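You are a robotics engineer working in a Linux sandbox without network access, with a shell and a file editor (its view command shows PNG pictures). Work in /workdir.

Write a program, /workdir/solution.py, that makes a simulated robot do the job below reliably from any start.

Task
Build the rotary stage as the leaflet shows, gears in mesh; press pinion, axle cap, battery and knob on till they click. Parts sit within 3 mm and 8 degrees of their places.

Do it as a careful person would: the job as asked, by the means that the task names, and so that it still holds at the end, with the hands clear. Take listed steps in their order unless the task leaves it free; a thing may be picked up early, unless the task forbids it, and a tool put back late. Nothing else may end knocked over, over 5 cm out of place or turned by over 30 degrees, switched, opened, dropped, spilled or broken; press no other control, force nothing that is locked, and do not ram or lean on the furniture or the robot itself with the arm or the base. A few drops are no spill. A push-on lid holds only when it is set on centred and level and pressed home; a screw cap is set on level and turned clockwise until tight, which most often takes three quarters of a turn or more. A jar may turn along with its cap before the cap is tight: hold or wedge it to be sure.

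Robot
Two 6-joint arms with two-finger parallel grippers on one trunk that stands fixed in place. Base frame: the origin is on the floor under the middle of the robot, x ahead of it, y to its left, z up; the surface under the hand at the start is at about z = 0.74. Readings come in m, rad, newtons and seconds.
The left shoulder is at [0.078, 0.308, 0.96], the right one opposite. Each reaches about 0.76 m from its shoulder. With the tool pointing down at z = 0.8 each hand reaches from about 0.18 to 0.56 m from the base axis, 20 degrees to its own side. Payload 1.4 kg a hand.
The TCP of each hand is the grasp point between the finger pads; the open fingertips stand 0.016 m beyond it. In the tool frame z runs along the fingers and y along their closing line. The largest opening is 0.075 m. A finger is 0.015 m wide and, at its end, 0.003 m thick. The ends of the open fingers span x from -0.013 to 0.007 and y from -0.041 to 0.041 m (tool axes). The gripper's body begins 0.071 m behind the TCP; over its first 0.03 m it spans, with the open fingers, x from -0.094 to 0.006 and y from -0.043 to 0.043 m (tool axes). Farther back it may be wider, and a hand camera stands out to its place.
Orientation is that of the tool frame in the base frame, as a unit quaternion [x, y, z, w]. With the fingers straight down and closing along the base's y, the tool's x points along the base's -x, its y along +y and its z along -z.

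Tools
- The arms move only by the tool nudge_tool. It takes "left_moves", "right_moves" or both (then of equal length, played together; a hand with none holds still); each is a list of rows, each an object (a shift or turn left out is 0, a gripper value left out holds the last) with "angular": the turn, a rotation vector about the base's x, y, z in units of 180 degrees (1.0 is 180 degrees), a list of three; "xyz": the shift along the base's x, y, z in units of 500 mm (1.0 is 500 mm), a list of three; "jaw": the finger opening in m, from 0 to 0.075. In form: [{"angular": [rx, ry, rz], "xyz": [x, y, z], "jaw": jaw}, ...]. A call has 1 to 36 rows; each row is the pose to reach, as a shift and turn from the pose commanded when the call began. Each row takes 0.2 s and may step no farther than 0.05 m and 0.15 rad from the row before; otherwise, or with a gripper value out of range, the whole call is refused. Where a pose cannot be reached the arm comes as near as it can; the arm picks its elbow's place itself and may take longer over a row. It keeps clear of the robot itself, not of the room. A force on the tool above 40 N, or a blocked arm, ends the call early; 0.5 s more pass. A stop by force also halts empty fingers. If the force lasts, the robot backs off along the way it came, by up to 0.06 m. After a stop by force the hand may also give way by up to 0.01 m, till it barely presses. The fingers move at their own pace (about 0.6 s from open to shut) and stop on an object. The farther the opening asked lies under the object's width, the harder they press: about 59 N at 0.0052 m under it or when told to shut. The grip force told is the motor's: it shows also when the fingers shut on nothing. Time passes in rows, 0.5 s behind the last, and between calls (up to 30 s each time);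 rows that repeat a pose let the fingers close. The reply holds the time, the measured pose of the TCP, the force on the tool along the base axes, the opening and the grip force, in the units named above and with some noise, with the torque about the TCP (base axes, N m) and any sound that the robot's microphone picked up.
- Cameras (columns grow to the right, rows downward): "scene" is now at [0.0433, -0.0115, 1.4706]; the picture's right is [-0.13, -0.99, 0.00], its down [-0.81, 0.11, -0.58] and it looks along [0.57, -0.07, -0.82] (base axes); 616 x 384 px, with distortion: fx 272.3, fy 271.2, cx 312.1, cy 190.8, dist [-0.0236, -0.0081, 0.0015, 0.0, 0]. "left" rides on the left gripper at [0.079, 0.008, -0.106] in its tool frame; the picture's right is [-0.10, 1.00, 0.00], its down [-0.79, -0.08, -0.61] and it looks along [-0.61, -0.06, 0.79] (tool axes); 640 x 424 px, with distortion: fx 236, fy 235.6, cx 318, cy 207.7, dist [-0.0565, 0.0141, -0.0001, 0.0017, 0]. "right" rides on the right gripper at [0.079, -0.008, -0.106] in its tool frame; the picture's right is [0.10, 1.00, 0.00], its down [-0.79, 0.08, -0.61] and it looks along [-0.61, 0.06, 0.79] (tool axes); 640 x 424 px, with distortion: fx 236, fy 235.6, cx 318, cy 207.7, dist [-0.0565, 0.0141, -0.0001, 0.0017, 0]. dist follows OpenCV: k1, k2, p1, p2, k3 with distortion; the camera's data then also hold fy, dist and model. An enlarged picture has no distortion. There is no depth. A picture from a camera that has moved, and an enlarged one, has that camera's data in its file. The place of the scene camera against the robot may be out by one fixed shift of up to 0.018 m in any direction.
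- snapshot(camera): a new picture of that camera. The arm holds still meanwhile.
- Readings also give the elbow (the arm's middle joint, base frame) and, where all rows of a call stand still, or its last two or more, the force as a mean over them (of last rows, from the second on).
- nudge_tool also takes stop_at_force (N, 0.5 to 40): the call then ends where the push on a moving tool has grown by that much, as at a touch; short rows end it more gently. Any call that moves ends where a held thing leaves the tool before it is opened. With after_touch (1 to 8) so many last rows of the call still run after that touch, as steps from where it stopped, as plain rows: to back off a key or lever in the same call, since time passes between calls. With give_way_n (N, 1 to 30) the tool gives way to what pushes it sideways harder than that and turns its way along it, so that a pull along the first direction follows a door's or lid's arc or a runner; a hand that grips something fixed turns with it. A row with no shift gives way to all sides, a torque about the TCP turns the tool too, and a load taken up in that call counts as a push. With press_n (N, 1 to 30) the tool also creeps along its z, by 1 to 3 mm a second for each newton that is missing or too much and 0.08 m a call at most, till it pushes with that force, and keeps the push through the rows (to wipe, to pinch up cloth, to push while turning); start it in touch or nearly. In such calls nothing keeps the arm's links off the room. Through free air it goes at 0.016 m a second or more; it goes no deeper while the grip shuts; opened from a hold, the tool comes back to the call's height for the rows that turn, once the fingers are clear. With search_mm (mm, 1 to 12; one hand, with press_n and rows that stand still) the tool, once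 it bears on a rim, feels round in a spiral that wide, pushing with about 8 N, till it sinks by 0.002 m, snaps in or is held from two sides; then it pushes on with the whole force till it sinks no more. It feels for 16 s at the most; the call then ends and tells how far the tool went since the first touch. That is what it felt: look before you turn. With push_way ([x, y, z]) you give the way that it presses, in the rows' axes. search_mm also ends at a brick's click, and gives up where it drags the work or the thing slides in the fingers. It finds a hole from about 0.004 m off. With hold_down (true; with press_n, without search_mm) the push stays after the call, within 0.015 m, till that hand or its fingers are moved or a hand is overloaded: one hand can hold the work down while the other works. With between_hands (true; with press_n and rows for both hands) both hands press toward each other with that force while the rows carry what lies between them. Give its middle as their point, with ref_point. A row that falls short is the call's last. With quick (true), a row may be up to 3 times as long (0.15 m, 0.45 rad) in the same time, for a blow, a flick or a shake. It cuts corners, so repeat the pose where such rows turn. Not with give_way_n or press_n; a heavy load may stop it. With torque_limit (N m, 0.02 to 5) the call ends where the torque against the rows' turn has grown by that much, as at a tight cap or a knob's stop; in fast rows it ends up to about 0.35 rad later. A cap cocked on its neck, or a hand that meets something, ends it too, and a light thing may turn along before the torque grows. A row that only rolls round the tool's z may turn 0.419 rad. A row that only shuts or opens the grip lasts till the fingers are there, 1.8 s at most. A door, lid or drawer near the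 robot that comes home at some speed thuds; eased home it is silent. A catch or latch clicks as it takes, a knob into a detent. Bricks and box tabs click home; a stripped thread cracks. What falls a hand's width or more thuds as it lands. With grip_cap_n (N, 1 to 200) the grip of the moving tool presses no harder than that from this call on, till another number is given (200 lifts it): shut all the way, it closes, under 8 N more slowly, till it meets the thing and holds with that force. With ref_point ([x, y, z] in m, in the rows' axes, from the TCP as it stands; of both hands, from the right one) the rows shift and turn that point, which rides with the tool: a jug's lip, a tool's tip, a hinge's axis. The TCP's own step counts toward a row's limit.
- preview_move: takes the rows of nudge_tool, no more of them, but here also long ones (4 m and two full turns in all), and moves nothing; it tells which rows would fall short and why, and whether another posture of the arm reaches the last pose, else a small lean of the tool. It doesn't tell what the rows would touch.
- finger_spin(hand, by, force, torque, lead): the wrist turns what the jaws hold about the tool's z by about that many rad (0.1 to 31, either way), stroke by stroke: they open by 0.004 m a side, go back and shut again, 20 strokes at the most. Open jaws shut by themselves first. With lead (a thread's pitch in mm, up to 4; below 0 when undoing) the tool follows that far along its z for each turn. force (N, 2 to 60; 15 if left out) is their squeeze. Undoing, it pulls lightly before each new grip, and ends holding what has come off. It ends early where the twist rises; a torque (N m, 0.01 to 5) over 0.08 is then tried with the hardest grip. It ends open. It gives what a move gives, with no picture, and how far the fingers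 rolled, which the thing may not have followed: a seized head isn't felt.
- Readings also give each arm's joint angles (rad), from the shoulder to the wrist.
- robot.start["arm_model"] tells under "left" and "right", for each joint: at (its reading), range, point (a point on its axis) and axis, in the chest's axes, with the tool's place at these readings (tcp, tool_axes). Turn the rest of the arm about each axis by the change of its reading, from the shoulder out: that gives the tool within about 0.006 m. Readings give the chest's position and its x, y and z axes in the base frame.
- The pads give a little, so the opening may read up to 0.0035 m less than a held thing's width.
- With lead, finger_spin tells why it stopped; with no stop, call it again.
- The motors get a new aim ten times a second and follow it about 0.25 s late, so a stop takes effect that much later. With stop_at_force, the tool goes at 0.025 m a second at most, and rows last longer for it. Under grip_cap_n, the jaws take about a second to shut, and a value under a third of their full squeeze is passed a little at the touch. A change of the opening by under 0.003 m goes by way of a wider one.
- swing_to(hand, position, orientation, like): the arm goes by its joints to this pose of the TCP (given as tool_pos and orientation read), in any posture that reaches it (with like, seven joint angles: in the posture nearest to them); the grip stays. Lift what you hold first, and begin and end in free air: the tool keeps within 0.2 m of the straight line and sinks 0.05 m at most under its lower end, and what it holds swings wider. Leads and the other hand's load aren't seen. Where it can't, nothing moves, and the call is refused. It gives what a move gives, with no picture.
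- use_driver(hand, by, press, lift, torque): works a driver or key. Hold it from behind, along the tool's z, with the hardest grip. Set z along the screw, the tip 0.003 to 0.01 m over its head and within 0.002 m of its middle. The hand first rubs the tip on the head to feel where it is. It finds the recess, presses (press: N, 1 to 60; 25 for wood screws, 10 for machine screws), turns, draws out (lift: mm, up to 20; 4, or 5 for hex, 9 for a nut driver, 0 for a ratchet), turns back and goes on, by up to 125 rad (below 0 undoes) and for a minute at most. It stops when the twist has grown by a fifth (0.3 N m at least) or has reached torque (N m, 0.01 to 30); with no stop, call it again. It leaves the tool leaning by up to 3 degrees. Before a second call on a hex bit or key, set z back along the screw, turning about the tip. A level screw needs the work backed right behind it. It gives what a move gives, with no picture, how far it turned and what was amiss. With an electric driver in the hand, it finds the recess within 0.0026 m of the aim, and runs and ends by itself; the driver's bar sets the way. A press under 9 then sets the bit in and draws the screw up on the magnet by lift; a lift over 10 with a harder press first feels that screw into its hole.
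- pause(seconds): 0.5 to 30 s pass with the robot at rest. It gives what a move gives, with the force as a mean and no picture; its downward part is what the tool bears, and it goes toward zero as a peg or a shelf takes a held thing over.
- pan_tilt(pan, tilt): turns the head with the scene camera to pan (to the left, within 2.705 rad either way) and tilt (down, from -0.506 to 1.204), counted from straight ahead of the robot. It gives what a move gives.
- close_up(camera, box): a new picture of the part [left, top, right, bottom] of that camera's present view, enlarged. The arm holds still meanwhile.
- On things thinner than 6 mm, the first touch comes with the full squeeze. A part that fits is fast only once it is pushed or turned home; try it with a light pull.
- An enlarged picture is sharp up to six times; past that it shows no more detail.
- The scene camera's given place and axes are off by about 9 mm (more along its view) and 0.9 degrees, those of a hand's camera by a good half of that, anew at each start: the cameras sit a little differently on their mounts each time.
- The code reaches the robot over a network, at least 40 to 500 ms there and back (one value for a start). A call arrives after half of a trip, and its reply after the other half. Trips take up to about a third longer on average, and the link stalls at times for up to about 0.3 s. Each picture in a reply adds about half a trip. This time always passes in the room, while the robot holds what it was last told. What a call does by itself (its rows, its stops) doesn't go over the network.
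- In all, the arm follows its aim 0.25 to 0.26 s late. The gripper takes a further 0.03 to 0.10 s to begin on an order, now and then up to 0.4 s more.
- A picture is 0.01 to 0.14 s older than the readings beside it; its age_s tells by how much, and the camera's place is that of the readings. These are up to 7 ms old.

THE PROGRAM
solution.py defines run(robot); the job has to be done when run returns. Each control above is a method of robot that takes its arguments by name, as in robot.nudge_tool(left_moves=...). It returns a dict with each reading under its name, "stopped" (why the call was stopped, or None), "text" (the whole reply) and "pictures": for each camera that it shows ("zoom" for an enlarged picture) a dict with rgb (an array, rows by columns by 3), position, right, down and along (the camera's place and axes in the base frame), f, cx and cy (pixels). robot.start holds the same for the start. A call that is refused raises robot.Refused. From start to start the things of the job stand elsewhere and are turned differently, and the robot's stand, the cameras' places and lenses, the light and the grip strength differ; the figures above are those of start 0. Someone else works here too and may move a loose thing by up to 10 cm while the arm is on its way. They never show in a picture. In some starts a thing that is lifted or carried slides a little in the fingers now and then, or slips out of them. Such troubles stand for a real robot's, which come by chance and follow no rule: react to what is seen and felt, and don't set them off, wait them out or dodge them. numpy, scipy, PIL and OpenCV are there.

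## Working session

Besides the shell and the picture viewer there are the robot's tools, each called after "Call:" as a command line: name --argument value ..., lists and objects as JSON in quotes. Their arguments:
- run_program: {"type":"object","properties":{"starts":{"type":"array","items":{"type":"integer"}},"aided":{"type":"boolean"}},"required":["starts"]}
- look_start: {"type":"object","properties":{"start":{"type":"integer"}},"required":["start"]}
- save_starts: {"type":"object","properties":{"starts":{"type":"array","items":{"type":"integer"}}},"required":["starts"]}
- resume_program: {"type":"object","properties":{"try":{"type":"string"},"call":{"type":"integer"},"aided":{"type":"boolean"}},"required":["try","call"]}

Start 0 reads:
t: 0.0
left_tool_pos: [0.2842, 0.427, 0.9796]
left_orientation: [-0.005, 1.0, 0.005, 0.0]
left_ft_force: [0.0, 0.2, 0.0]
left_wrist_torque: [0.0, 0.02, -0.01]
left_grip_width: 0.0749
left_finger_force: 0.0
left_joint angles: [-0.438, 0.091, 0.0, 1.733, 1.314, 1.581, -0.428]
left_elbow: [0.1, 0.3191, 1.2231]
right_tool_pos: [0.3514, -0.1814, 0.9579]
right_orientation: [-0.002, 1.0, 0.003, 0.003]
right_ft_force: [-0.3, 0.5, -0.3]
right_wrist_torque: [0.04, 0.0, -0.01]
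right_grip_width: 0.0749
right_finger_force: 0.0
right_joint angles: [0.339, 0.318, 0.0, 1.543, 1.276, 1.566, 0.335]
right_elbow: [0.1559, -0.266, 1.2111]
chest position: [-0.0, 0.0002, 0.9601]
chest axes: [[1.0, -0.0002, 0.0], [0.0002, 1.0, 0.0], [0.0, 0.0, 1.0]]
head pan, tilt: [-0.129, 0.956]
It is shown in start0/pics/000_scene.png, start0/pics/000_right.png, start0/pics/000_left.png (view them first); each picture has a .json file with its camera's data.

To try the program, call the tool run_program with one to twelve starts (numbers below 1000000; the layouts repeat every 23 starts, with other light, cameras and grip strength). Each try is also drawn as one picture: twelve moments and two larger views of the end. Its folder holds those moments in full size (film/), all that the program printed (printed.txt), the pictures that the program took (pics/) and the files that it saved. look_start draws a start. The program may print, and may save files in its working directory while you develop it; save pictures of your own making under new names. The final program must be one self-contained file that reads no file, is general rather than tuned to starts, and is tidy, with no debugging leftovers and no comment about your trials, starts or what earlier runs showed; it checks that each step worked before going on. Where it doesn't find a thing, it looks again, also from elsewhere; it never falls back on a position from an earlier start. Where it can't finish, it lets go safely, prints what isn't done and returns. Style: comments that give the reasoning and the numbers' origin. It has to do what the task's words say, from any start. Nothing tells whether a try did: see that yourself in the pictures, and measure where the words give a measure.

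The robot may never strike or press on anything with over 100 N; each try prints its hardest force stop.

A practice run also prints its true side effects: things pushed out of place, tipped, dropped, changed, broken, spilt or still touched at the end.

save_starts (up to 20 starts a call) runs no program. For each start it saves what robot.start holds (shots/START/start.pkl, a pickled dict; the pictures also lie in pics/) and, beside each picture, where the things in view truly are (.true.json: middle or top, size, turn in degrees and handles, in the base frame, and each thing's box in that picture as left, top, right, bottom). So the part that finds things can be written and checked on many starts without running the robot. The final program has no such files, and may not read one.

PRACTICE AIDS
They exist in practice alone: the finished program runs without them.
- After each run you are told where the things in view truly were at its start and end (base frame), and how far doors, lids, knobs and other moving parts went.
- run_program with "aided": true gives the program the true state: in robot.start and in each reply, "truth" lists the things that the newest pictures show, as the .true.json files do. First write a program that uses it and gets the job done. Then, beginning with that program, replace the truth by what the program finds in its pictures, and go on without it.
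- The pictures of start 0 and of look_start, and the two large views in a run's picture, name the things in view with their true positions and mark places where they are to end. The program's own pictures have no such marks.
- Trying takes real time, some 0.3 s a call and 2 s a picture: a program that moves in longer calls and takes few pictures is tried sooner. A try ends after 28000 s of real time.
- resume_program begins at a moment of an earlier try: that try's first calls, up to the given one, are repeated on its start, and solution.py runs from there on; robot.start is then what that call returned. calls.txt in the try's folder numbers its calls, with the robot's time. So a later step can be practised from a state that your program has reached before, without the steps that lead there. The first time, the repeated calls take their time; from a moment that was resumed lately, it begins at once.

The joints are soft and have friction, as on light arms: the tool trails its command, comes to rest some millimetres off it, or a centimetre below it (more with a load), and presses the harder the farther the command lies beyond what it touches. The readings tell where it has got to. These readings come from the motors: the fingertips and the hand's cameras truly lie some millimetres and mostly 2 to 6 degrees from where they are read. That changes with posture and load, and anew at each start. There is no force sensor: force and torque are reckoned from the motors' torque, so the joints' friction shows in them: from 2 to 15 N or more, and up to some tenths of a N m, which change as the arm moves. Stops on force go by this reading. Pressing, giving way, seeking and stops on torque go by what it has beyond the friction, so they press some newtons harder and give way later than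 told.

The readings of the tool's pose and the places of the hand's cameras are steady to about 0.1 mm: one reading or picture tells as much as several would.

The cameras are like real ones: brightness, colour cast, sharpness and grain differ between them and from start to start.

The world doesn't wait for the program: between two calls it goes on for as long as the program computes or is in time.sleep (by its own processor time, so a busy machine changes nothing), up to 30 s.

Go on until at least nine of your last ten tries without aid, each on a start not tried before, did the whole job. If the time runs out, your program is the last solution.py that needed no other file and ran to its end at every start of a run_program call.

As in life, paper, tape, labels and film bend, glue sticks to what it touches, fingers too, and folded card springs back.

```bash
cd /workdir; ls -laR . | head -60; cat start0/pics/*.json; nproc; free -g; python3 -c "import sys, numpy, scipy, cv2, PIL; print(sys.version, numpy.__version__, scipy.__version__, cv2.__version__, PIL.__version__)"
```

```text
.:
total 16
drwxr-xr-x  4 agent agent 4096 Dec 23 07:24 .
drwxr-xr-x 22 root  root  4096 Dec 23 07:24 ..
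drwxr-xr-x  2 agent agent 4096 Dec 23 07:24 pics
drwxr-xr-x  3 agent agent 4096 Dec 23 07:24 start0

./pics:
total 8
drwxr-xr-x 2 agent agent 4096 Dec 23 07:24 .
drwxr-xr-x 4 agent agent 4096 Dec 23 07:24 ..

./start0:
total 12
drwxr-xr-x 3 agent agent 4096 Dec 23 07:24 .
drwxr-xr-x 4 agent agent 4096 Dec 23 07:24 ..
drwxr-xr-x 2 agent agent 4096 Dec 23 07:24 pics

./start0/pics:
total 1204
drwxr-xr-x 2 agent agent   4096 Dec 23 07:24 .
drwxr-xr-x 3 agent agent   4096 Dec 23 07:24 ..
-rw-r--r-- 1 agent agent    276 Jan  1  1970 000_left.json
-rw-r--r-- 1 agent agent 407900 Jan  1  1970 000_left.png
-rw-r--r-- 1 agent agent    275 Jan  1  1970 000_right.json
-rw-r--r-- 1 agent agent 404393 Jan  1  1970 000_right.png
-rw-r--r-- 1 agent agent    275 Jan  1  1970 000_scene.json
-rw-r--r-- 1 agent agent 397167 Jan  1  1970 000_scene.png
{"position": [0.2049, 0.4333, 1.0871], "right": [0.0883, 0.996, 0.0121], "down": [0.7879, -0.0772, 0.611], "along": [0.6094, -0.0444, -0.7915], "f": 236.0, "cx": 318.0, "cy": 207.7, "fy": 235.6, "dist": [-0.0565, 0.0141, -0.0001, 0.0017, 0], "model": "radial", "age_s": 0.085}{"position": [0.2725, -0.1904, 1.0638], "right": [-0.1002, 0.995, 0.0075], "down": [0.784, 0.0743, 0.6163], "along": [0.6127, 0.0677, -0.7874], "f": 236.0, "cx": 318.0, "cy": 207.7, "fy": 235.6, "dist": [-0.0565, 0.0141, -0.0001, 0.0017, 0], "model": "radial", "age_s": 0.07}{"position": [0.0433, -0.0115, 1.4706], "right": [-0.1287, -0.9917, 0.0], "down": [-0.8106, 0.1052, -0.576], "along": [0.5712, -0.0741, -0.8174], "f": 272.3, "cx": 312.1, "cy": 190.8, "fy": 271.2, "dist": [-0.0236, -0.0081, 0.0015, 0.0, 0], "model": "radial", "age_s": 0.087}2
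               total        used        free      shared  buff/cache   available
Mem:               3           0           3           0           0           3
Swap:              0           0           0
3.13.15 (main, Aug  5 2026, 12:25:43) [GCC 15.3.0] 2.3.5 1.16.1 4.12.0 12.3.0
```

View /workdir/start0/pics/000_scene.png

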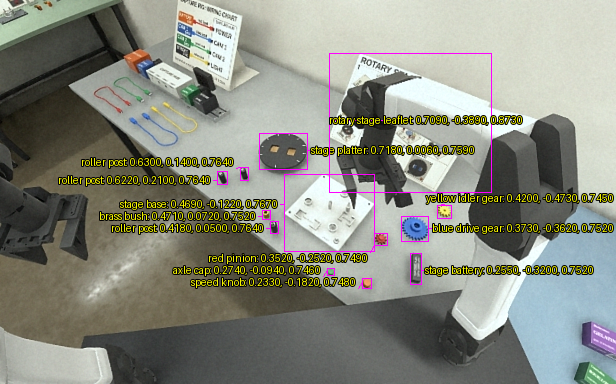

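View /workdir/start0/pics/000_right.png

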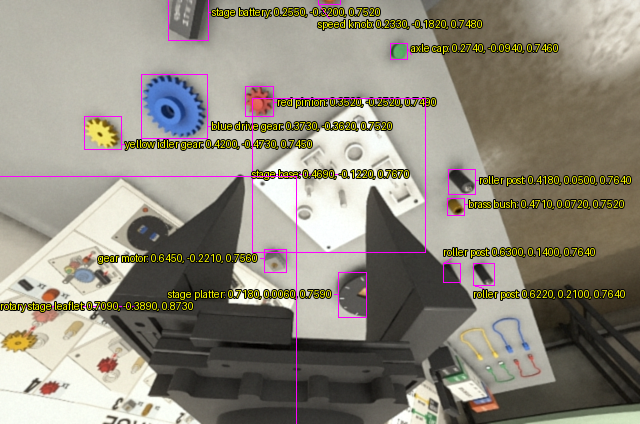

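View /workdir/start0/pics/000_left.png

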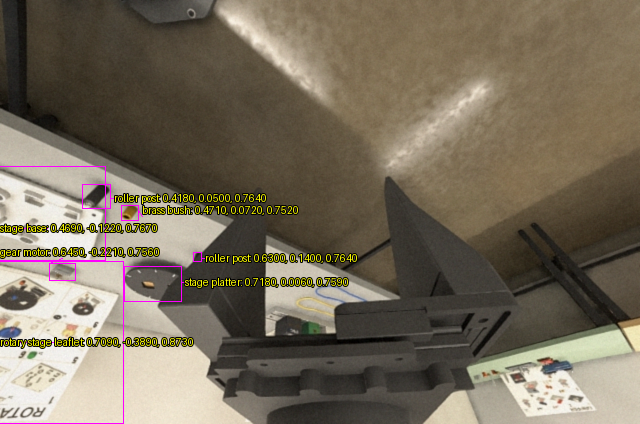

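Call:
save_starts --starts '[0,1,2,3,4,5,6,7,8,9,10,11,12,13,14,15,16,17,18,19]'

```text
shots/0: start.pkl, pics/000_scene.true.json, pics/000_right.true.json, pics/000_left.true.json
shots/1: start.pkl, pics/000_scene.true.json, pics/000_right.true.json, pics/000_left.true.json
shots/2: start.pkl, pics/000_scene.true.json, pics/000_right.true.json, pics/000_left.true.json
shots/3: start.pkl, pics/000_scene.true.json, pics/000_right.true.json, pics/000_left.true.json
shots/4: start.pkl, pics/000_scene.true.json, pics/000_right.true.json, pics/000_left.true.json
shots/5: start.pkl, pics/000_scene.true.json, pics/000_right.true.json, pics/000_left.true.json
shots/6: start.pkl, pics/000_scene.true.json, pics/000_right.true.json, pics/000_left.true.json
shots/7: start.pkl, pics/000_scene.true.json, pics/000_right.true.json, pics/000_left.true.json
shots/8: start.pkl, pics/000_scene.true.json, pics/000_right.true.json, pics/000_left.true.json
shots/9: start.pkl, pics/000_scene.true.json, pics/000_right.true.json, pics/000_left.true.json
shots/10: start.pkl, pics/000_scene.true.json, pics/000_right.true.json, pics/000_left.true.json
shots/11: start.pkl, pics/000_scene.true.json, pics/000_right.true.json, pics/000_left.true.json
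shots/12: start.pkl, pics/000_scene.true.json, pics/000_right.true.json, pics/000_left.true.json
shots/13: start.pkl, pics/000_scene.true.json, pics/000_right.true.json, pics/000_left.true.json
shots/14: start.pkl, pics/000_scene.true.json, pics/000_right.true.json, pics/000_left.true.json
shots/15: start.pkl, pics/000_scene.true.json, pics/000_right.true.json, pics/000_left.true.json
shots/16: start.pkl, pics/000_scene.true.json, pics/000_right.true.json, pics/000_left.true.json
shots/17: start.pkl, pics/000_scene.true.json, pics/000_right.true.json, pics/000_left.true.json
shots/18: start.pkl, pics/000_scene.true.json, pics/000_right.true.json, pics/000_left.true.json
shots/19: start.pkl, pics/000_scene.true.json, pics/000_right.true.json, pics/000_left.true.json
```

Call:
save_starts --starts '[20,21,22]'

```text
shots/20: start.pkl, pics/000_scene.true.json, pics/000_right.true.json, pics/000_left.true.json
shots/21: start.pkl, pics/000_scene.true.json, pics/000_right.true.json, pics/000_left.true.json
shots/22: start.pkl, pics/000_scene.true.json, pics/000_right.true.json, pics/000_left.true.json
```

```bash
cd /workdir; ls -R shots/0; cat shots/0/pics/000_scene.true.json; echo; python3 -c "
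import pickle
s=pickle.load(open('shots/0/start.pkl','rb'))
for k,v in s.items():
    if k=='pictures':
        for c,p in v.items(): print(c,{kk:(vv.shape if kk=='rgb' else vv) for kk,vv in p.items()})
    else: print(k,':',v)
"
```

```text
shots/0:
pics
start.pkl

shots/0/pics:
000_left.json
000_left.png
000_left.true.json
000_right.json
000_right.png
000_right.true.json
000_scene.json
000_scene.png
000_scene.true.json
{"time_s": 0.0, "things": [{"name": "roller post", "centre": [0.63, 0.14, 0.764], "size": [0.02, 0.02, 0.048], "yaw": -64.0, "tilt": 0, "foot_top_z": [0.74, 0.788], "box": [240, 167, 248, 180]}, {"name": "roller post", "centre": [0.622, 0.21, 0.764], "size": [0.02, 0.02, 0.048], "yaw": -38.0, "tilt": 0, "foot_top_z": [0.74, 0.788], "box": [217, 171, 227, 184]}, {"name": "roller post", "centre": [0.418, 0.05, 0.764], "size": [0.02, 0.02, 0.048], "yaw": 88.0, "tilt": 0, "foot_top_z": [0.74, 0.788], "box": [270, 221, 278, 233]}, {"name": "brass bush", "centre": [0.471, 0.072, 0.752], "size": [0.018, 0.018, 0.024], "yaw": -160.0, "tilt": 0, "foot_top_z": [0.74, 0.764], "box": [262, 210, 270, 219]}, {"name": "gear motor", "centre": [0.645, -0.221, 0.756], "size": [0.036, 0.026, 0.033], "yaw": 33.0, "tilt": 0, "foot_top_z": [0.74, 0.773]}, {"name": "yellow idler gear", "centre": [0.42, -0.473, 0.745], "size": [0.04, 0.04, 0.01], "yaw": -40.0, "tilt": 0, "foot_top_z": [0.74, 0.75], "box": [437, 205, 451, 218]}, {"name": "blue drive gear", "centre": [0.373, -0.362, 0.752], "size": [0.077, 0.077, 0.024], "yaw": -147.0, "tilt": 0, "foot_top_z": [0.74, 0.764], "box": [401, 216, 428, 241]}, {"name": "stage platter", "centre": [0.718, 0.006, 0.759], "size": [0.17, 0.17, 0.017], "yaw": -111.0, "tilt": 0, "foot_top_z": [0.751, 0.768], "box": [259, 133, 307, 169]}, {"name":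 "red pinion", "centre": [0.352, -0.252, 0.749], "size": [0.035, 0.035, 0.018], "yaw": -120.0, "tilt": 0, "foot_top_z": [0.74, 0.758], "box": [374, 233, 387, 245]}, {"name": "axle cap", "centre": [0.274, -0.094, 0.746], "size": [0.016, 0.016, 0.012], "yaw": -44.0, "tilt": 0, "foot_top_z": [0.74, 0.752], "box": [327, 268, 334, 275]}, {"name": "stage battery", "centre": [0.255, -0.32, 0.752], "size": [0.075, 0.021, 0.024], "yaw": -20.0, "tilt": 0, "foot_top_z": [0.74, 0.764], "box": [410, 253, 421, 284]}, {"name": "speed knob", "centre": [0.233, -0.182, 0.748], "size": [0.021, 0.021, 0.017], "yaw": -50.0, "tilt": 0, "foot_top_z": [0.74, 0.757], "box": [362, 278, 371, 288]}, {"name": "stage base", "centre": [0.469, -0.122, 0.767], "size": [0.2, 0.2, 0.054], "yaw": -135.0, "tilt": 0, "foot_top_z": [0.74, 0.794], "box": [284, 174, 374, 251]}, {"name": "rotary stage leaflet", "centre": [0.709, -0.389, 0.873], "size": [0.42, 0.193, 0.265], "yaw": -134.0, "tilt": 0, "foot_top_z": [0.74, 1.005], "box": [329, 53, 491, 192]}]}
stopped : None
text : t: 0.0
left_tool_pos: [0.2842, 0.427, 0.9796]
left_orientation: [-0.005, 1.0, 0.005, 0.0]
left_ft_force: [0.0, 0.2, 0.0]
left_wrist_torque: [0.0, 0.02, -0.01]
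left_grip_width: 0.0749
left_finger_force: 0.0
left_joint angles: [-0.438, 0.091, 0.0, 1.733, 1.314, 1.581, -0.428]
left_elbow: [0.1, 0.3191, 1.2231]
right_tool_pos: [0.3514, -0.1814, 0.9579]
right_orientation: [-0.002, 1.0, 0.003, 0.003]
right_ft_force: [-0.3, 0.5, -0.3]
right_wrist_torque: [0.04, 0.0, -0.01]
right_grip_width: 0.0749
right_finger_force: 0.0
right_joint angles: [0.339, 0.318, 0.0, 1.543, 1.276, 1.566, 0.335]
right_elbow: [0.1559, -0.266, 1.2111]
chest position: [-0.0, 0.0002, 0.9601]
chest axes: [[1.0, -0.0002, 0.0], [0.0002, 1.0, 0.0], [0.0, 0.0, 1.0]]
head pan, tilt: [-0.129, 0.956]
t : 0.0
left_tool_pos : [0.2842, 0.427, 0.9796]
left_orientation : [-0.005, 1.0, 0.005, 0.0]
left_ft_force : [0.0, 0.2, 0.0]
left_wrist_torque : [0.0, 0.02, -0.01]
left_grip_width : 0.0749
left_finger_force : 0.0
left_joint angles : [-0.438, 0.091, 0.0, 1.733, 1.314, 1.581, -0.428]
left_elbow : [0.1, 0.3191, 1.2231]
right_tool_pos : [0.3514, -0.1814, 0.9579]
right_orientation : [-0.002, 1.0, 0.003, 0.003]
right_ft_force : [-0.3, 0.5, -0.3]
right_wrist_torque : [0.04, 0.0, -0.01]
right_grip_width : 0.0749
right_finger_force : 0.0
right_joint angles : [0.339, 0.318, 0.0, 1.543, 1.276, 1.566, 0.335]
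right_elbow : [0.1559, -0.266, 1.2111]
chest position : [-0.0, 0.0002, 0.9601]
chest axes : [[1.0, -0.0002, 0.0], [0.0002, 1.0, 0.0], [0.0, 0.0, 1.0]]
head pan, tilt : [-0.129, 0.956]
scene {'position': array([ 0.0433, -0.0115,  1.4706]), 'right': array([-0.1287, -0.9917,  0.    ]), 'down': array([-0.8106,  0.1052, -0.576 ]), 'along': array([ 0.5712, -0.0741, -0.8174]), 'f': 272.3, 'cx': 312.1, 'cy': 190.8, 'fy': 271.2, 'dist': array([-0.0236, -0.0081,  0.0015,  0.    ,  0.    ]), 'model': 'radial', 'age_s': 0.087, 'rgb': (384, 616, 3)}
right {'position': array([ 0.2725, -0.1904,  1.0638]), 'right': array([-0.1002,  0.995 ,  0.0075]), 'down': array([0.784 , 0.0743, 0.6163]), 'along': array([ 0.6127,  0.0677, -0.7874]), 'f': 236.0, 'cx': 318.0, 'cy': 207.7, 'fy': 235.6, 'dist': array([-0.0565,  0.0141, -0.0001,  0.0017,  0.    ]), 'model': 'radial', 'age_s': 0.07, 'rgb': (424, 640, 3)}
left {'position': array([0.2049, 0.4333, 1.0871]), 'right': array([0.0883, 0.996 , 0.0121]), 'down': array([ 0.7879, -0.0772,  0.611 ]), 'along': array([ 0.6094, -0.0444, -0.7915]), 'f': 236.0, 'cx': 318.0, 'cy': 207.7, 'fy': 235.6, 'dist': array([-0.0565,  0.0141, -0.0001,  0.0017,  0.    ]), 'model': 'radial', 'age_s': 0.085, 'rgb': (424, 640, 3)}
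arm_model : {'left': {'at': [-0.4379, 0.09093, 0.0, 1.73259, 1.31423, 1.58109, -0.42726], 'range': [[-2.58309, 3.01942], [-1.53589, 2.05949], [0.0, 0.0], [0.03491, 3.05433], [-1.53589, 1.53589], [0.03491, 3.10669], [-2.05949, 2.05949]], 'point': [[0.06, 0.3, -0.0409], [0.0781, 0.3085, 0.0], [0.0781, 0.3085, 0.0], [0.0998, 0.3186, 0.2629], [0.3282, 0.4256, 0.2598], [0.3643, 0.4425, 0.1859], [0.3285, 0.4261, 0.1505]], 'axis': [[0.0, 0.0, -1.0], [-0.4241, 0.9056, 0.0], [0.0, 0.0, 0.0], [-0.4241, 0.9056, 0.0], [-0.4241, 0.9056, 0.0], [0.9056, 0.4241, 0.0039], [0.0008, -0.011, 0.9999]], 'slides': [False, False, False, False, False, False, False], 'tcp': [0.2843, 0.4271, 0.0195], 'tool_axes': [[-0.9999, -0.0107, 0.0007], [-0.0107, 0.9999, 0.011], [-0.0008, 0.011, -0.9999]]}, 'right': {'at': [0.33824, 0.31695, 0.0, 1.54305, 1.27531, 1.56591, 0.33458], 'range': [[-2.58309, 3.01942], [-1.53589, 2.05949], [0.0, 0.0], [0.03491, 3.05433], [-1.53589, 1.53589], [0.03491, 3.10669], [-2.05949, 2.05949]], 'point': [[0.06, -0.3, -0.0409], [0.0789, -0.2933, 0.0], [0.0789, -0.2933, 0.0], [0.1565, -0.266, 0.2509], [0.3941, -0.1824, 0.2385], [0.4318, -0.1692, 0.1648], [0.3947, -0.1821, 0.1292]], 'axis': [[0.0, 0.0, 1.0], [-0.3318, 0.9433, 0.0], [0.0, 0.0, 0.0], [-0.3318, 0.9433, 0.0], [-0.3318, 0.9433, 0.0], [-0.9433, -0.3318, -0.0064], [0.0044, 0.0067, -1.0]], 'slides': [False, False, False, False, False, False, False], 'tcp': [0.3513, -0.1813, -0.002], 'tool_axes': [[-1.0, -0.0037, -0.0045], [-0.0038, 1.0, 0.0067], [0.0044, 0.0067, -1.0]]}}
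```

```bash
cd /workdir; python3 -c "
import cv2, numpy as np
ims=[cv2.imread(f'shots/{i}/pics/000_scene.png') for i in range(23)]
print([im.shape for im in ims])
for k in range(2):
    sub=ims[k*12:(k+1)*12]
    sub=[cv2.resize(s,(616,384)) for s in sub]
    while len(sub)<12: sub.append(np.zeros_like(sub[0]))
    for j,s in enumerate(sub): cv2.putText(s,str(k*12+j),(5,25),0,0.9,(0,0,255),2)
    cv2.imwrite(f'pics/m{k}.png',np.vstack([np.hstack(sub[r*3:r*3+3]) for r in range(4)]))
"
python3 -c "
import json,pickle
for i in range(23):
    d={}
    for c in ['scene','left','right']:
        for t in json.load(open(f'/workdir/shots/{i}/pics/000_{c}.true.json'))['things']:
            d[(t['name'],tuple(t['centre']))]=t
    s=pickle.load(open(f'/workdir/shots/{i}/start.pkl','rb'))
    print('==',i,s['left_tool_pos'],s['right_tool_pos'],s['head pan, tilt'])
    print('   ','; '.join(f\"{k[0]} {k[1]} {v['yaw']:.0f}\" for k,v in d.items()))
"
```

```text
[(384, 616, 3), (384, 616, 3), (384, 616, 3), (384, 616, 3), (384, 616, 3), (384, 616, 3), (384, 616, 3), (384, 616, 3), (384, 616, 3), (384, 616, 3), (384, 616, 3), (384, 616, 3), (384, 616, 3), (384, 616, 3), (384, 616, 3), (384, 616, 3), (384, 616, 3), (384, 616, 3), (384, 616, 3), (384, 616, 3), (384, 616, 3), (384, 616, 3), (384, 616, 3)]
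== 0 [0.2842, 0.427, 0.9796] [0.3514, -0.1814, 0.9579] [-0.129, 0.956]
    roller post (0.63, 0.14, 0.764) -64; roller post (0.622, 0.21, 0.764) -38; roller post (0.418, 0.05, 0.764) 88; brass bush (0.471, 0.072, 0.752) -160; gear motor (0.645, -0.221, 0.756) 33; yellow idler gear (0.42, -0.473, 0.745) -40; blue drive gear (0.373, -0.362, 0.752) -147; stage platter (0.718, 0.006, 0.759) -111; red pinion (0.352, -0.252, 0.749) -120; axle cap (0.274, -0.094, 0.746) -44; stage battery (0.255, -0.32, 0.752) -20; speed knob (0.233, -0.182, 0.748) -50; stage base (0.469, -0.122, 0.767) -135; rotary stage leaflet (0.709, -0.389, 0.873) -134
== 1 [0.2876, 0.1727, 1.024] [0.3261, -0.0778, 0.958] [0.202, 1.037]
    roller post (0.305, 0.264, 0.764) 5; roller post (0.311, 0.437, 0.764) -68; roller post (0.632, 0.115, 0.764) 12; brass bush (0.601, 0.059, 0.752) 165; gear motor (0.31, 0.203, 0.756) -130; yellow idler gear (0.418, -0.249, 0.745) 39; blue drive gear (0.601, -0.109, 0.752) 179; stage platter (0.483, 0.347, 0.759) -92; red pinion (0.546, -0.268, 0.749) 111; axle cap (0.655, 0.004, 0.746) 31; stage battery (0.346, -0.139, 0.752) -94; speed knob (0.325, 0.143, 0.748) -63; stage base (0.468, 0.095, 0.767) -90; platter rest (0.483, 0.347, 0.75) -102
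== 2 [0.3353, 0.209, 0.9581] [0.269, -0.052, 0.9579] [0.099, 0.915]
    roller post (0.284, 0.302, 0.764) -125; roller post (0.477, 0.398, 0.764) -80; roller post (0.382, 0.182, 0.764) 64; brass bush (0.369, 0.294, 0.752) 88; gear motor (0.322, 0.073, 0.756) 1; yellow idler gear (0.64, -0.388, 0.745) -28; blue drive gear (0.553, -0.188, 0.752) 53; stage platter (0.523, 0.222, 0.759) -98; red pinion (0.38, -0.212, 0.749) 106; axle cap (0.337, -0.078, 0.746) -145; stage battery (0.69, -0.292, 0.752) 109; speed knob (0.467, -0.225, 0.748) 99; platter rest (0.523, 0.222, 0.75) -108; stage base (0.468, -0.005, 0.767) -90
== 3 [0.3135, 0.1186, 0.9579] [0.2687, -0.4509, 0.9574] [0.091, 1.049]
    roller post (0.366, 0.209, 0.764) 36; roller post (0.35, 0.273, 0.764) -36; roller post (0.621, 0.09, 0.764) -165; brass bush (0.484, 0.376, 0.752) -75; gear motor (0.419, 0.168, 0.756) -141; yellow idler gear (0.336, -0.233, 0.745) -159; blue drive gear (0.633, -0.303, 0.752) -90; stage platter (0.558, 0.244, 0.759) -93; red pinion (0.484, -0.159, 0.749) 110; axle cap (0.378, -0.151, 0.746) 136; stage battery (0.63, -0.034, 0.752) 81; speed knob (0.49, -0.218, 0.748) 122; stage base (0.468, -0.005, 0.767) -90; platter rest (0.558, 0.244, 0.75) -103; beech test block (0.363, -0.745, 0.757) -85; bouillon box (0.463, -0.745, 0.756) -96
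== 4 [0.3581, 0.2602, 0.9584] [0.2816, -0.428, 0.9564] [0.028, 1.066]
    roller post (0.471, 0.331, 0.764) -149; roller post (0.303, 0.234, 0.764) 120; roller post (0.358, 0.324, 0.764) -82; brass bush (0.429, 0.39, 0.752) 118; gear motor (0.309, -0.149, 0.756) 125; yellow idler gear (0.664, -0.264, 0.745) 156; blue drive gear (0.533, -0.286, 0.752) 112; stage platter (0.465, 0.177, 0.759) -77; red pinion (0.361, -0.316, 0.749) 176; axle cap (0.316, -0.033, 0.746) -15; stage battery (0.38, -0.373, 0.752) -163; speed knob (0.608, -0.164, 0.748) 45; platter rest (0.465, 0.177, 0.75) -87; stage base (0.468, -0.055, 0.767) -90; beech test block (0.363, -0.795, 0.757) -85
== 5 [0.3106, 0.1208, 0.9783] [0.3073, -0.129, 1.0031] [0.056, 1.021]
    roller post (0.433, 0.255, 0.764) 151; roller post (0.436, 0.399, 0.764) 91; roller post (0.389, 0.183, 0.764) -22; brass bush (0.393, 0.299, 0.752) 139; gear motor (0.348, -0.08, 0.756) 18; yellow idler gear (0.669, -0.199, 0.745) -54; blue drive gear (0.5, -0.316, 0.752) 162; stage platter (0.585, 0.275, 0.759) -77; red pinion (0.397, -0.16, 0.749) -106; axle cap (0.642, -0.253, 0.746) -75; stage battery (0.747, -0.264, 0.752) 60; speed knob (0.587, -0.166, 0.748) 141; stage base (0.518, 0.045, 0.767) -90; platter rest (0.585, 0.275, 0.75) -87
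== 6 [0.3035, 0.1376, 0.9581] [0.3154, -0.1098, 0.9585] [0.234, 1.072]
    roller post (0.345, 0.207, 0.764) 172; roller post (0.434, 0.462, 0.764) -48; roller post (0.296, 0.213, 0.764) -152; brass bush (0.31, 0.048, 0.752) 162; gear motor (0.578, -0.278, 0.756) 113; yellow idler gear (0.329, -0.067, 0.745) -180; blue drive gear (0.586, -0.128, 0.752) -139; stage platter (0.491, 0.294, 0.759) -81; red pinion (0.382, -0.284, 0.749) -127; axle cap (0.621, -0.009, 0.746) 33; stage battery (0.447, -0.188, 0.752) 114; speed knob (0.341, -0.138, 0.748) 148; stage base (0.468, 0.045, 0.767) -90; platter rest (0.491, 0.294, 0.75) -91
== 7 [0.2676, 0.0518, 0.9854] [0.2335, -0.4953, 1.0035] [-0.021, 0.969]
    roller post (0.293, 0.248, 0.764) 128; roller post (0.638, 0.023, 0.764) -168; roller post (0.404, 0.276, 0.764) 176; brass bush (0.404, 0.087, 0.752) 85; gear motor (0.331, -0.192, 0.756) 26; yellow idler gear (0.413, -0.454, 0.745) 61; blue drive gear (0.548, -0.252, 0.752) 170; stage platter (0.548, 0.175, 0.759) -84; red pinion (0.659, -0.339, 0.749) -67; axle cap (0.417, -0.373, 0.746) 124; stage battery (0.418, -0.29, 0.752) 96; speed knob (0.528, -0.327, 0.748) -32; stage base (0.468, -0.055, 0.767) -90; platter rest (0.548, 0.175, 0.75) -94; beech test block (0.363, -0.795, 0.757) -85; bouillon box (0.463, -0.795, 0.756) -96
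== 8 [0.3471, 0.1883, 0.958] [0.2752, -0.4391, 1.008] [0.264, 0.897]
    roller post (0.335, 0.257, 0.764) -108; roller post (0.377, 0.455, 0.764) 177; roller post (0.408, 0.503, 0.764) 124; brass bush (0.31, 0.105, 0.752) 176; gear motor (0.625, 0.141, 0.756) 179; yellow idler gear (0.467, -0.028, 0.745) 171; blue drive gear (0.638, -0.171, 0.752) -161; stage platter (0.537, 0.464, 0.759) -101; red pinion (0.378, -0.05, 0.749) 121; axle cap (0.318, -0.168, 0.746) 23; stage battery (0.533, -0.079, 0.752) -90; speed knob (0.308, 0.164, 0.748) 113; stage base (0.468, 0.195, 0.767) -90; beech test block (0.363, -0.545, 0.757) -85; bouillon box (0.463, -0.545, 0.756) -96; platter rest (0.537, 0.464, 0.75) -111
== 9 [0.2568, 0.0902, 0.9982] [0.2541, -0.4685, 0.9937] [-0.12, 1.019]
    roller post (0.283, -0.113, 0.764) -118; roller post (0.338, 0.327, 0.764) -143; roller post (0.582, -0.201, 0.764) 73; brass bush (0.345, 0.257, 0.752) -150; gear motor (0.413, -0.216, 0.756) 98; yellow idler gear (0.346, -0.292, 0.745) 116; blue drive gear (0.64, -0.292, 0.752) 174; stage platter (0.529, 0.219, 0.759) -102; red pinion (0.517, -0.204, 0.749) 64; axle cap (0.382, 0.131, 0.746) -28; stage battery (0.327, -0.384, 0.752) -57; speed knob (0.462, -0.275, 0.748) 119; stage base (0.468, -0.055, 0.767) -90; platter rest (0.529, 0.219, 0.75) -112; beech test block (0.363, -0.795, 0.757) -85
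== 10 [0.2891, 0.4225, 0.9575] [0.3446, -0.1928, 0.9581] [-0.588, 0.955]
    roller post (0.497, 0.069, 0.764) -47; roller post (0.593, 0.077, 0.764) 13; roller post (0.69, 0.203, 0.764) -129; brass bush (0.634, 0.185, 0.752) -118; gear motor (0.223, -0.328, 0.756) -138; yellow idler gear (0.355, -0.205, 0.745) 168; blue drive gear (0.55, -0.392, 0.752) -24; stage platter (0.751, 0.025, 0.759) -126; red pinion (0.453, 0.003, 0.749) -86; axle cap (0.302, -0.233, 0.746) -122; stage battery (0.342, -0.449, 0.752) -141; speed knob (0.428, -0.24, 0.748) -93; stage base (0.539, -0.122, 0.767) -135
== 11 [0.3807, 0.1912, 0.9581] [0.2668, -0.453, 1.0133] [0.066, 0.806]
    roller post (0.495, 0.443, 0.764) -73; roller post (0.439, 0.219, 0.764) 170; roller post (0.373, 0.38, 0.764) -164; brass bush (0.376, -0.061, 0.752) -83; gear motor (0.432, -0.128, 0.756) 42; yellow idler gear (0.438, -0.356, 0.745) -19; blue drive gear (0.66, -0.149, 0.752) -95; stage platter (0.586, 0.28, 0.759) -95; red pinion (0.374, -0.19, 0.749) -100; axle cap (0.563, -0.173, 0.746) -74; stage battery (0.638, -0.239, 0.752) 163; speed knob (0.381, -0.269, 0.748) -33; stage base (0.518, 0.045, 0.767) -90; platter rest (0.586, 0.28, 0.75) -105; beech test block (0.413, -0.695, 0.757) -85; bouillon box (0.513, -0.695, 0.756) -96
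== 12 [0.3083, 0.1292, 0.9578] [0.2714, -0.4483, 0.9567] [0.07, 1.002]
    roller post (0.313, 0.013, 0.764) -169; roller post (0.259, 0.094, 0.764) 124; roller post (0.341, -0.024, 0.764) 58; brass bush (0.491, 0.22, 0.752) 81; gear motor (0.604, -0.089, 0.756) -99; yellow idler gear (0.713, -0.204, 0.745) 106; blue drive gear (0.714, -0.007, 0.752) 10; stage platter (0.346, 0.259, 0.759) -36; red pinion (0.51, -0.173, 0.749) 17; axle cap (0.402, -0.101, 0.746) 24; stage battery (0.575, -0.273, 0.752) -22; speed knob (0.542, -0.12, 0.748) 83; platter rest (0.346, 0.259, 0.75) -46; stage base (0.476, 0.045, 0.767) -45
== 13 [0.2846, 0.1742, 1.026] [0.2721, -0.444, 0.9831] [0.188, 0.939]
    roller post (0.264, 0.052, 0.764) 78; roller post (0.307, -0.02, 0.764) -12; roller post (0.24, 0.476, 0.764) -130; brass bush (0.482, 0.24, 0.752) -106; gear motor (0.245, 0.157, 0.756) 160; yellow idler gear (0.491, -0.031, 0.745) 166; blue drive gear (0.586, -0.185, 0.752) 115; stage platter (0.291, 0.325, 0.759) -35; red pinion (0.7, -0.069, 0.749) 36; axle cap (0.383, -0.051, 0.746) 69; stage battery (0.566, 0.02, 0.752) -83; speed knob (0.553, -0.058, 0.748) 19; stage base (0.405, 0.115, 0.767) -45; platter rest (0.291, 0.325, 0.75) -45; rotary stage leaflet (0.587, 0.409, 0.873) -38
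== 14 [0.2984, 0.1511, 0.9962] [0.2814, -0.4337, 0.9572] [0.115, 1.086]
    roller post (0.322, 0.37, 0.764) -105; roller post (0.397, 0.504, 0.764) -53; roller post (0.293, 0.207, 0.764) 1; brass bush (0.603, 0.189, 0.752) 155; gear motor (0.358, -0.283, 0.756) -90; yellow idler gear (0.705, -0.252, 0.745) 30; blue drive gear (0.523, -0.093, 0.752) 145; stage platter (0.443, 0.359, 0.759) -95; red pinion (0.563, -0.214, 0.749) -8; axle cap (0.51, -0.218, 0.746) 46; stage battery (0.348, -0.144, 0.752) -175; speed knob (0.401, -0.043, 0.748) 91; beech test block (0.363, -0.645, 0.757) -85; stage base (0.468, 0.095, 0.767) -90; bouillon box (0.463, -0.645, 0.756) -96; platter rest (0.443, 0.359, 0.75) -105
== 15 [0.2862, 0.4046, 1.0112] [0.2725, 0.007, 0.9585] [0.304, 1.178]
    roller post (0.256, 0.546, 0.764) 14; roller post (0.359, 0.518, 0.764) 150; roller post (0.278, 0.271, 0.764) 81; brass bush (0.305, 0.566, 0.752) 161; gear motor (0.602, 0.344, 0.756) 116; yellow idler gear (0.3, 0.045, 0.745) -86; blue drive gear (0.445, -0.123, 0.752) 91; stage platter (0.506, 0.496, 0.759) -69; red pinion (0.432, 0.008, 0.749) -144; axle cap (0.639, 0.005, 0.746) -54; stage battery (0.596, 0.162, 0.752) 67; speed knob (0.331, 0.404, 0.748) -37; stage base (0.418, 0.245, 0.767) -90; platter rest (0.506, 0.496, 0.75) -79
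== 16 [0.3577, 0.2774, 0.9583] [0.2931, -0.4086, 0.9567] [0.419, 0.916]
    roller post (0.362, 0.188, 0.764) -1; roller post (0.371, 0.259, 0.764) -26; roller post (0.449, 0.51, 0.764) -85; brass bush (0.478, 0.434, 0.752) -91; gear motor (0.531, -0.011, 0.756) -73; yellow idler gear (0.669, 0.114, 0.745) -23; blue drive gear (0.63, -0.026, 0.752) -174; stage platter (0.607, 0.369, 0.759) -83; red pinion (0.444, -0.174, 0.749) -97; axle cap (0.391, -0.15, 0.746) 135; stage battery (0.451, -0.029, 0.752) 126; speed knob (0.589, -0.172, 0.748) -104; stage base (0.518, 0.145, 0.767) -90; beech test block (0.413, -0.595, 0.757) -85; platter rest (0.607, 0.369, 0.75) -93; bouillon box (0.513, -0.595, 0.756) -96
== 17 [0.3698, 0.2493, 0.9583] [0.2813, -0.4309, 0.9577] [0.166, 1.066]
    roller post (0.365, 0.332, 0.764) 106; roller post (0.615, 0.071, 0.764) -88; roller post (0.36, 0.204, 0.764) 99; brass bush (0.595, 0.123, 0.752) 168; gear motor (0.318, -0.121, 0.756) -55; yellow idler gear (0.635, -0.032, 0.745) 93; blue drive gear (0.605, -0.242, 0.752) 84; stage platter (0.553, 0.258, 0.759) -75; red pinion (0.502, -0.192, 0.749) 176; axle cap (0.342, 0.137, 0.746) 47; stage battery (0.403, -0.358, 0.752) -30; speed knob (0.452, -0.274, 0.748) 128; platter rest (0.553, 0.258, 0.75) -85; stage base (0.468, -0.005, 0.767) -90; beech test block (0.363, -0.745, 0.757) -85; bouillon box (0.463, -0.745, 0.756) -96
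== 18 [0.3159, 0.1124, 0.9579] [0.3581, -0.167, 0.9581] [-0.225, 0.852]
    roller post (0.475, 0.123, 0.764) -78; roller post (0.46, 0.049, 0.764) 103; roller post (0.47, -0.065, 0.764) 112; brass bush (0.483, 0.195, 0.752) -76; gear motor (0.572, -0.361, 0.756) -82; yellow idler gear (0.726, -0.358, 0.745) 172; blue drive gear (0.721, -0.223, 0.752) -180; stage platter (0.673, 0.17, 0.759) -80; red pinion (0.645, -0.413, 0.749) -140; axle cap (0.525, -0.264, 0.746) -165; stage battery (0.5, -0.343, 0.752) 12; speed knob (0.464, -0.235, 0.748) 26; stage base (0.618, -0.055, 0.767) -90; platter rest (0.673, 0.17, 0.75) -90
== 19 [0.3245, 0.0821, 0.9583] [0.3065, -0.1322, 0.9582] [-0.264, 1.044]
    roller post (0.342, 0.198, 0.764) 107; roller post (0.629, 0.025, 0.764) 162; roller post (0.421, -0.202, 0.764) 39; brass bush (0.362, 0.098, 0.752) 127; gear motor (0.472, -0.309, 0.756) -6; yellow idler gear (0.354, -0.302, 0.745) 51; blue drive gear (0.588, -0.359, 0.752) 133; stage platter (0.512, 0.17, 0.759) -90; red pinion (0.376, -0.404, 0.749) -1; axle cap (0.339, -0.097, 0.746) 173; stage battery (0.581, -0.242, 0.752) 106; speed knob (0.657, -0.118, 0.748) -129; stage base (0.468, -0.055, 0.767) -90; platter rest (0.512, 0.17, 0.75) -100
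== 20 [0.3185, 0.235, 0.9579] [0.2686, -0.0553, 0.9788] [0.225, 1.025]
    roller post (0.378, 0.267, 0.764) -43; roller post (0.438, 0.473, 0.764) 123; roller post (0.376, 0.334, 0.764) -6; brass bush (0.648, 0.203, 0.752) -55; gear motor (0.327, -0.024, 0.756) 165; yellow idler gear (0.419, -0.09, 0.745) -82; blue drive gear (0.595, -0.112, 0.752) -40; stage platter (0.531, 0.333, 0.759) -78; red pinion (0.454, -0.23, 0.749) 140; axle cap (0.316, 0.168, 0.746) -51; stage battery (0.56, -0.209, 0.752) 173; speed knob (0.337, -0.209, 0.748) -151; stage base (0.468, 0.095, 0.767) -90; platter rest (0.531, 0.333, 0.75) -88
== 21 [0.3339, 0.2109, 0.9912] [0.2732, -0.44, 0.957] [0.253, 1.141]
    roller post (0.533, 0.381, 0.764) 15; roller post (0.394, 0.217, 0.764) 124; roller post (0.444, -0.142, 0.764) 112; brass bush (0.477, 0.278, 0.752) -80; gear motor (0.53, -0.299, 0.756) -13; yellow idler gear (0.474, -0.211, 0.745) 86; blue drive gear (0.752, -0.172, 0.752) 12; stage platter (0.628, 0.235, 0.759) -75; red pinion (0.716, -0.01, 0.749) 112; axle cap (0.405, -0.221, 0.746) 156; stage battery (0.593, -0.365, 0.752) -95; speed knob (0.427, 0.133, 0.748) -130; platter rest (0.628, 0.235, 0.75) -85; stage base (0.568, -0.005, 0.767) -90; beech test block (0.463, -0.745, 0.757) -85
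== 22 [0.3305, 0.2163, 0.958] [0.2855, -0.4231, 0.9553] [0.374, 1.0]
    roller post (0.445, 0.437, 0.764) 79; roller post (0.366, 0.415, 0.764) -59; roller post (0.333, 0.223, 0.764) 100; brass bush (0.504, 0.413, 0.752) -32; gear motor (0.611, 0.015, 0.756) -128; yellow idler gear (0.537, -0.13, 0.745) 84; blue drive gear (0.71, -0.232, 0.752) 177; stage platter (0.524, 0.274, 0.759) -88; red pinion (0.627, -0.253, 0.749) -88; axle cap (0.36, -0.217, 0.746) 169; stage battery (0.499, -0.202, 0.752) 18; speed knob (0.372, -0.118, 0.748) -122; platter rest (0.524, 0.274, 0.75) -98; stage base (0.468, 0.045, 0.767) -90; beech test block (0.363, -0.695, 0.757) -85; bouillon box (0.463, -0.695, 0.756) -96
```

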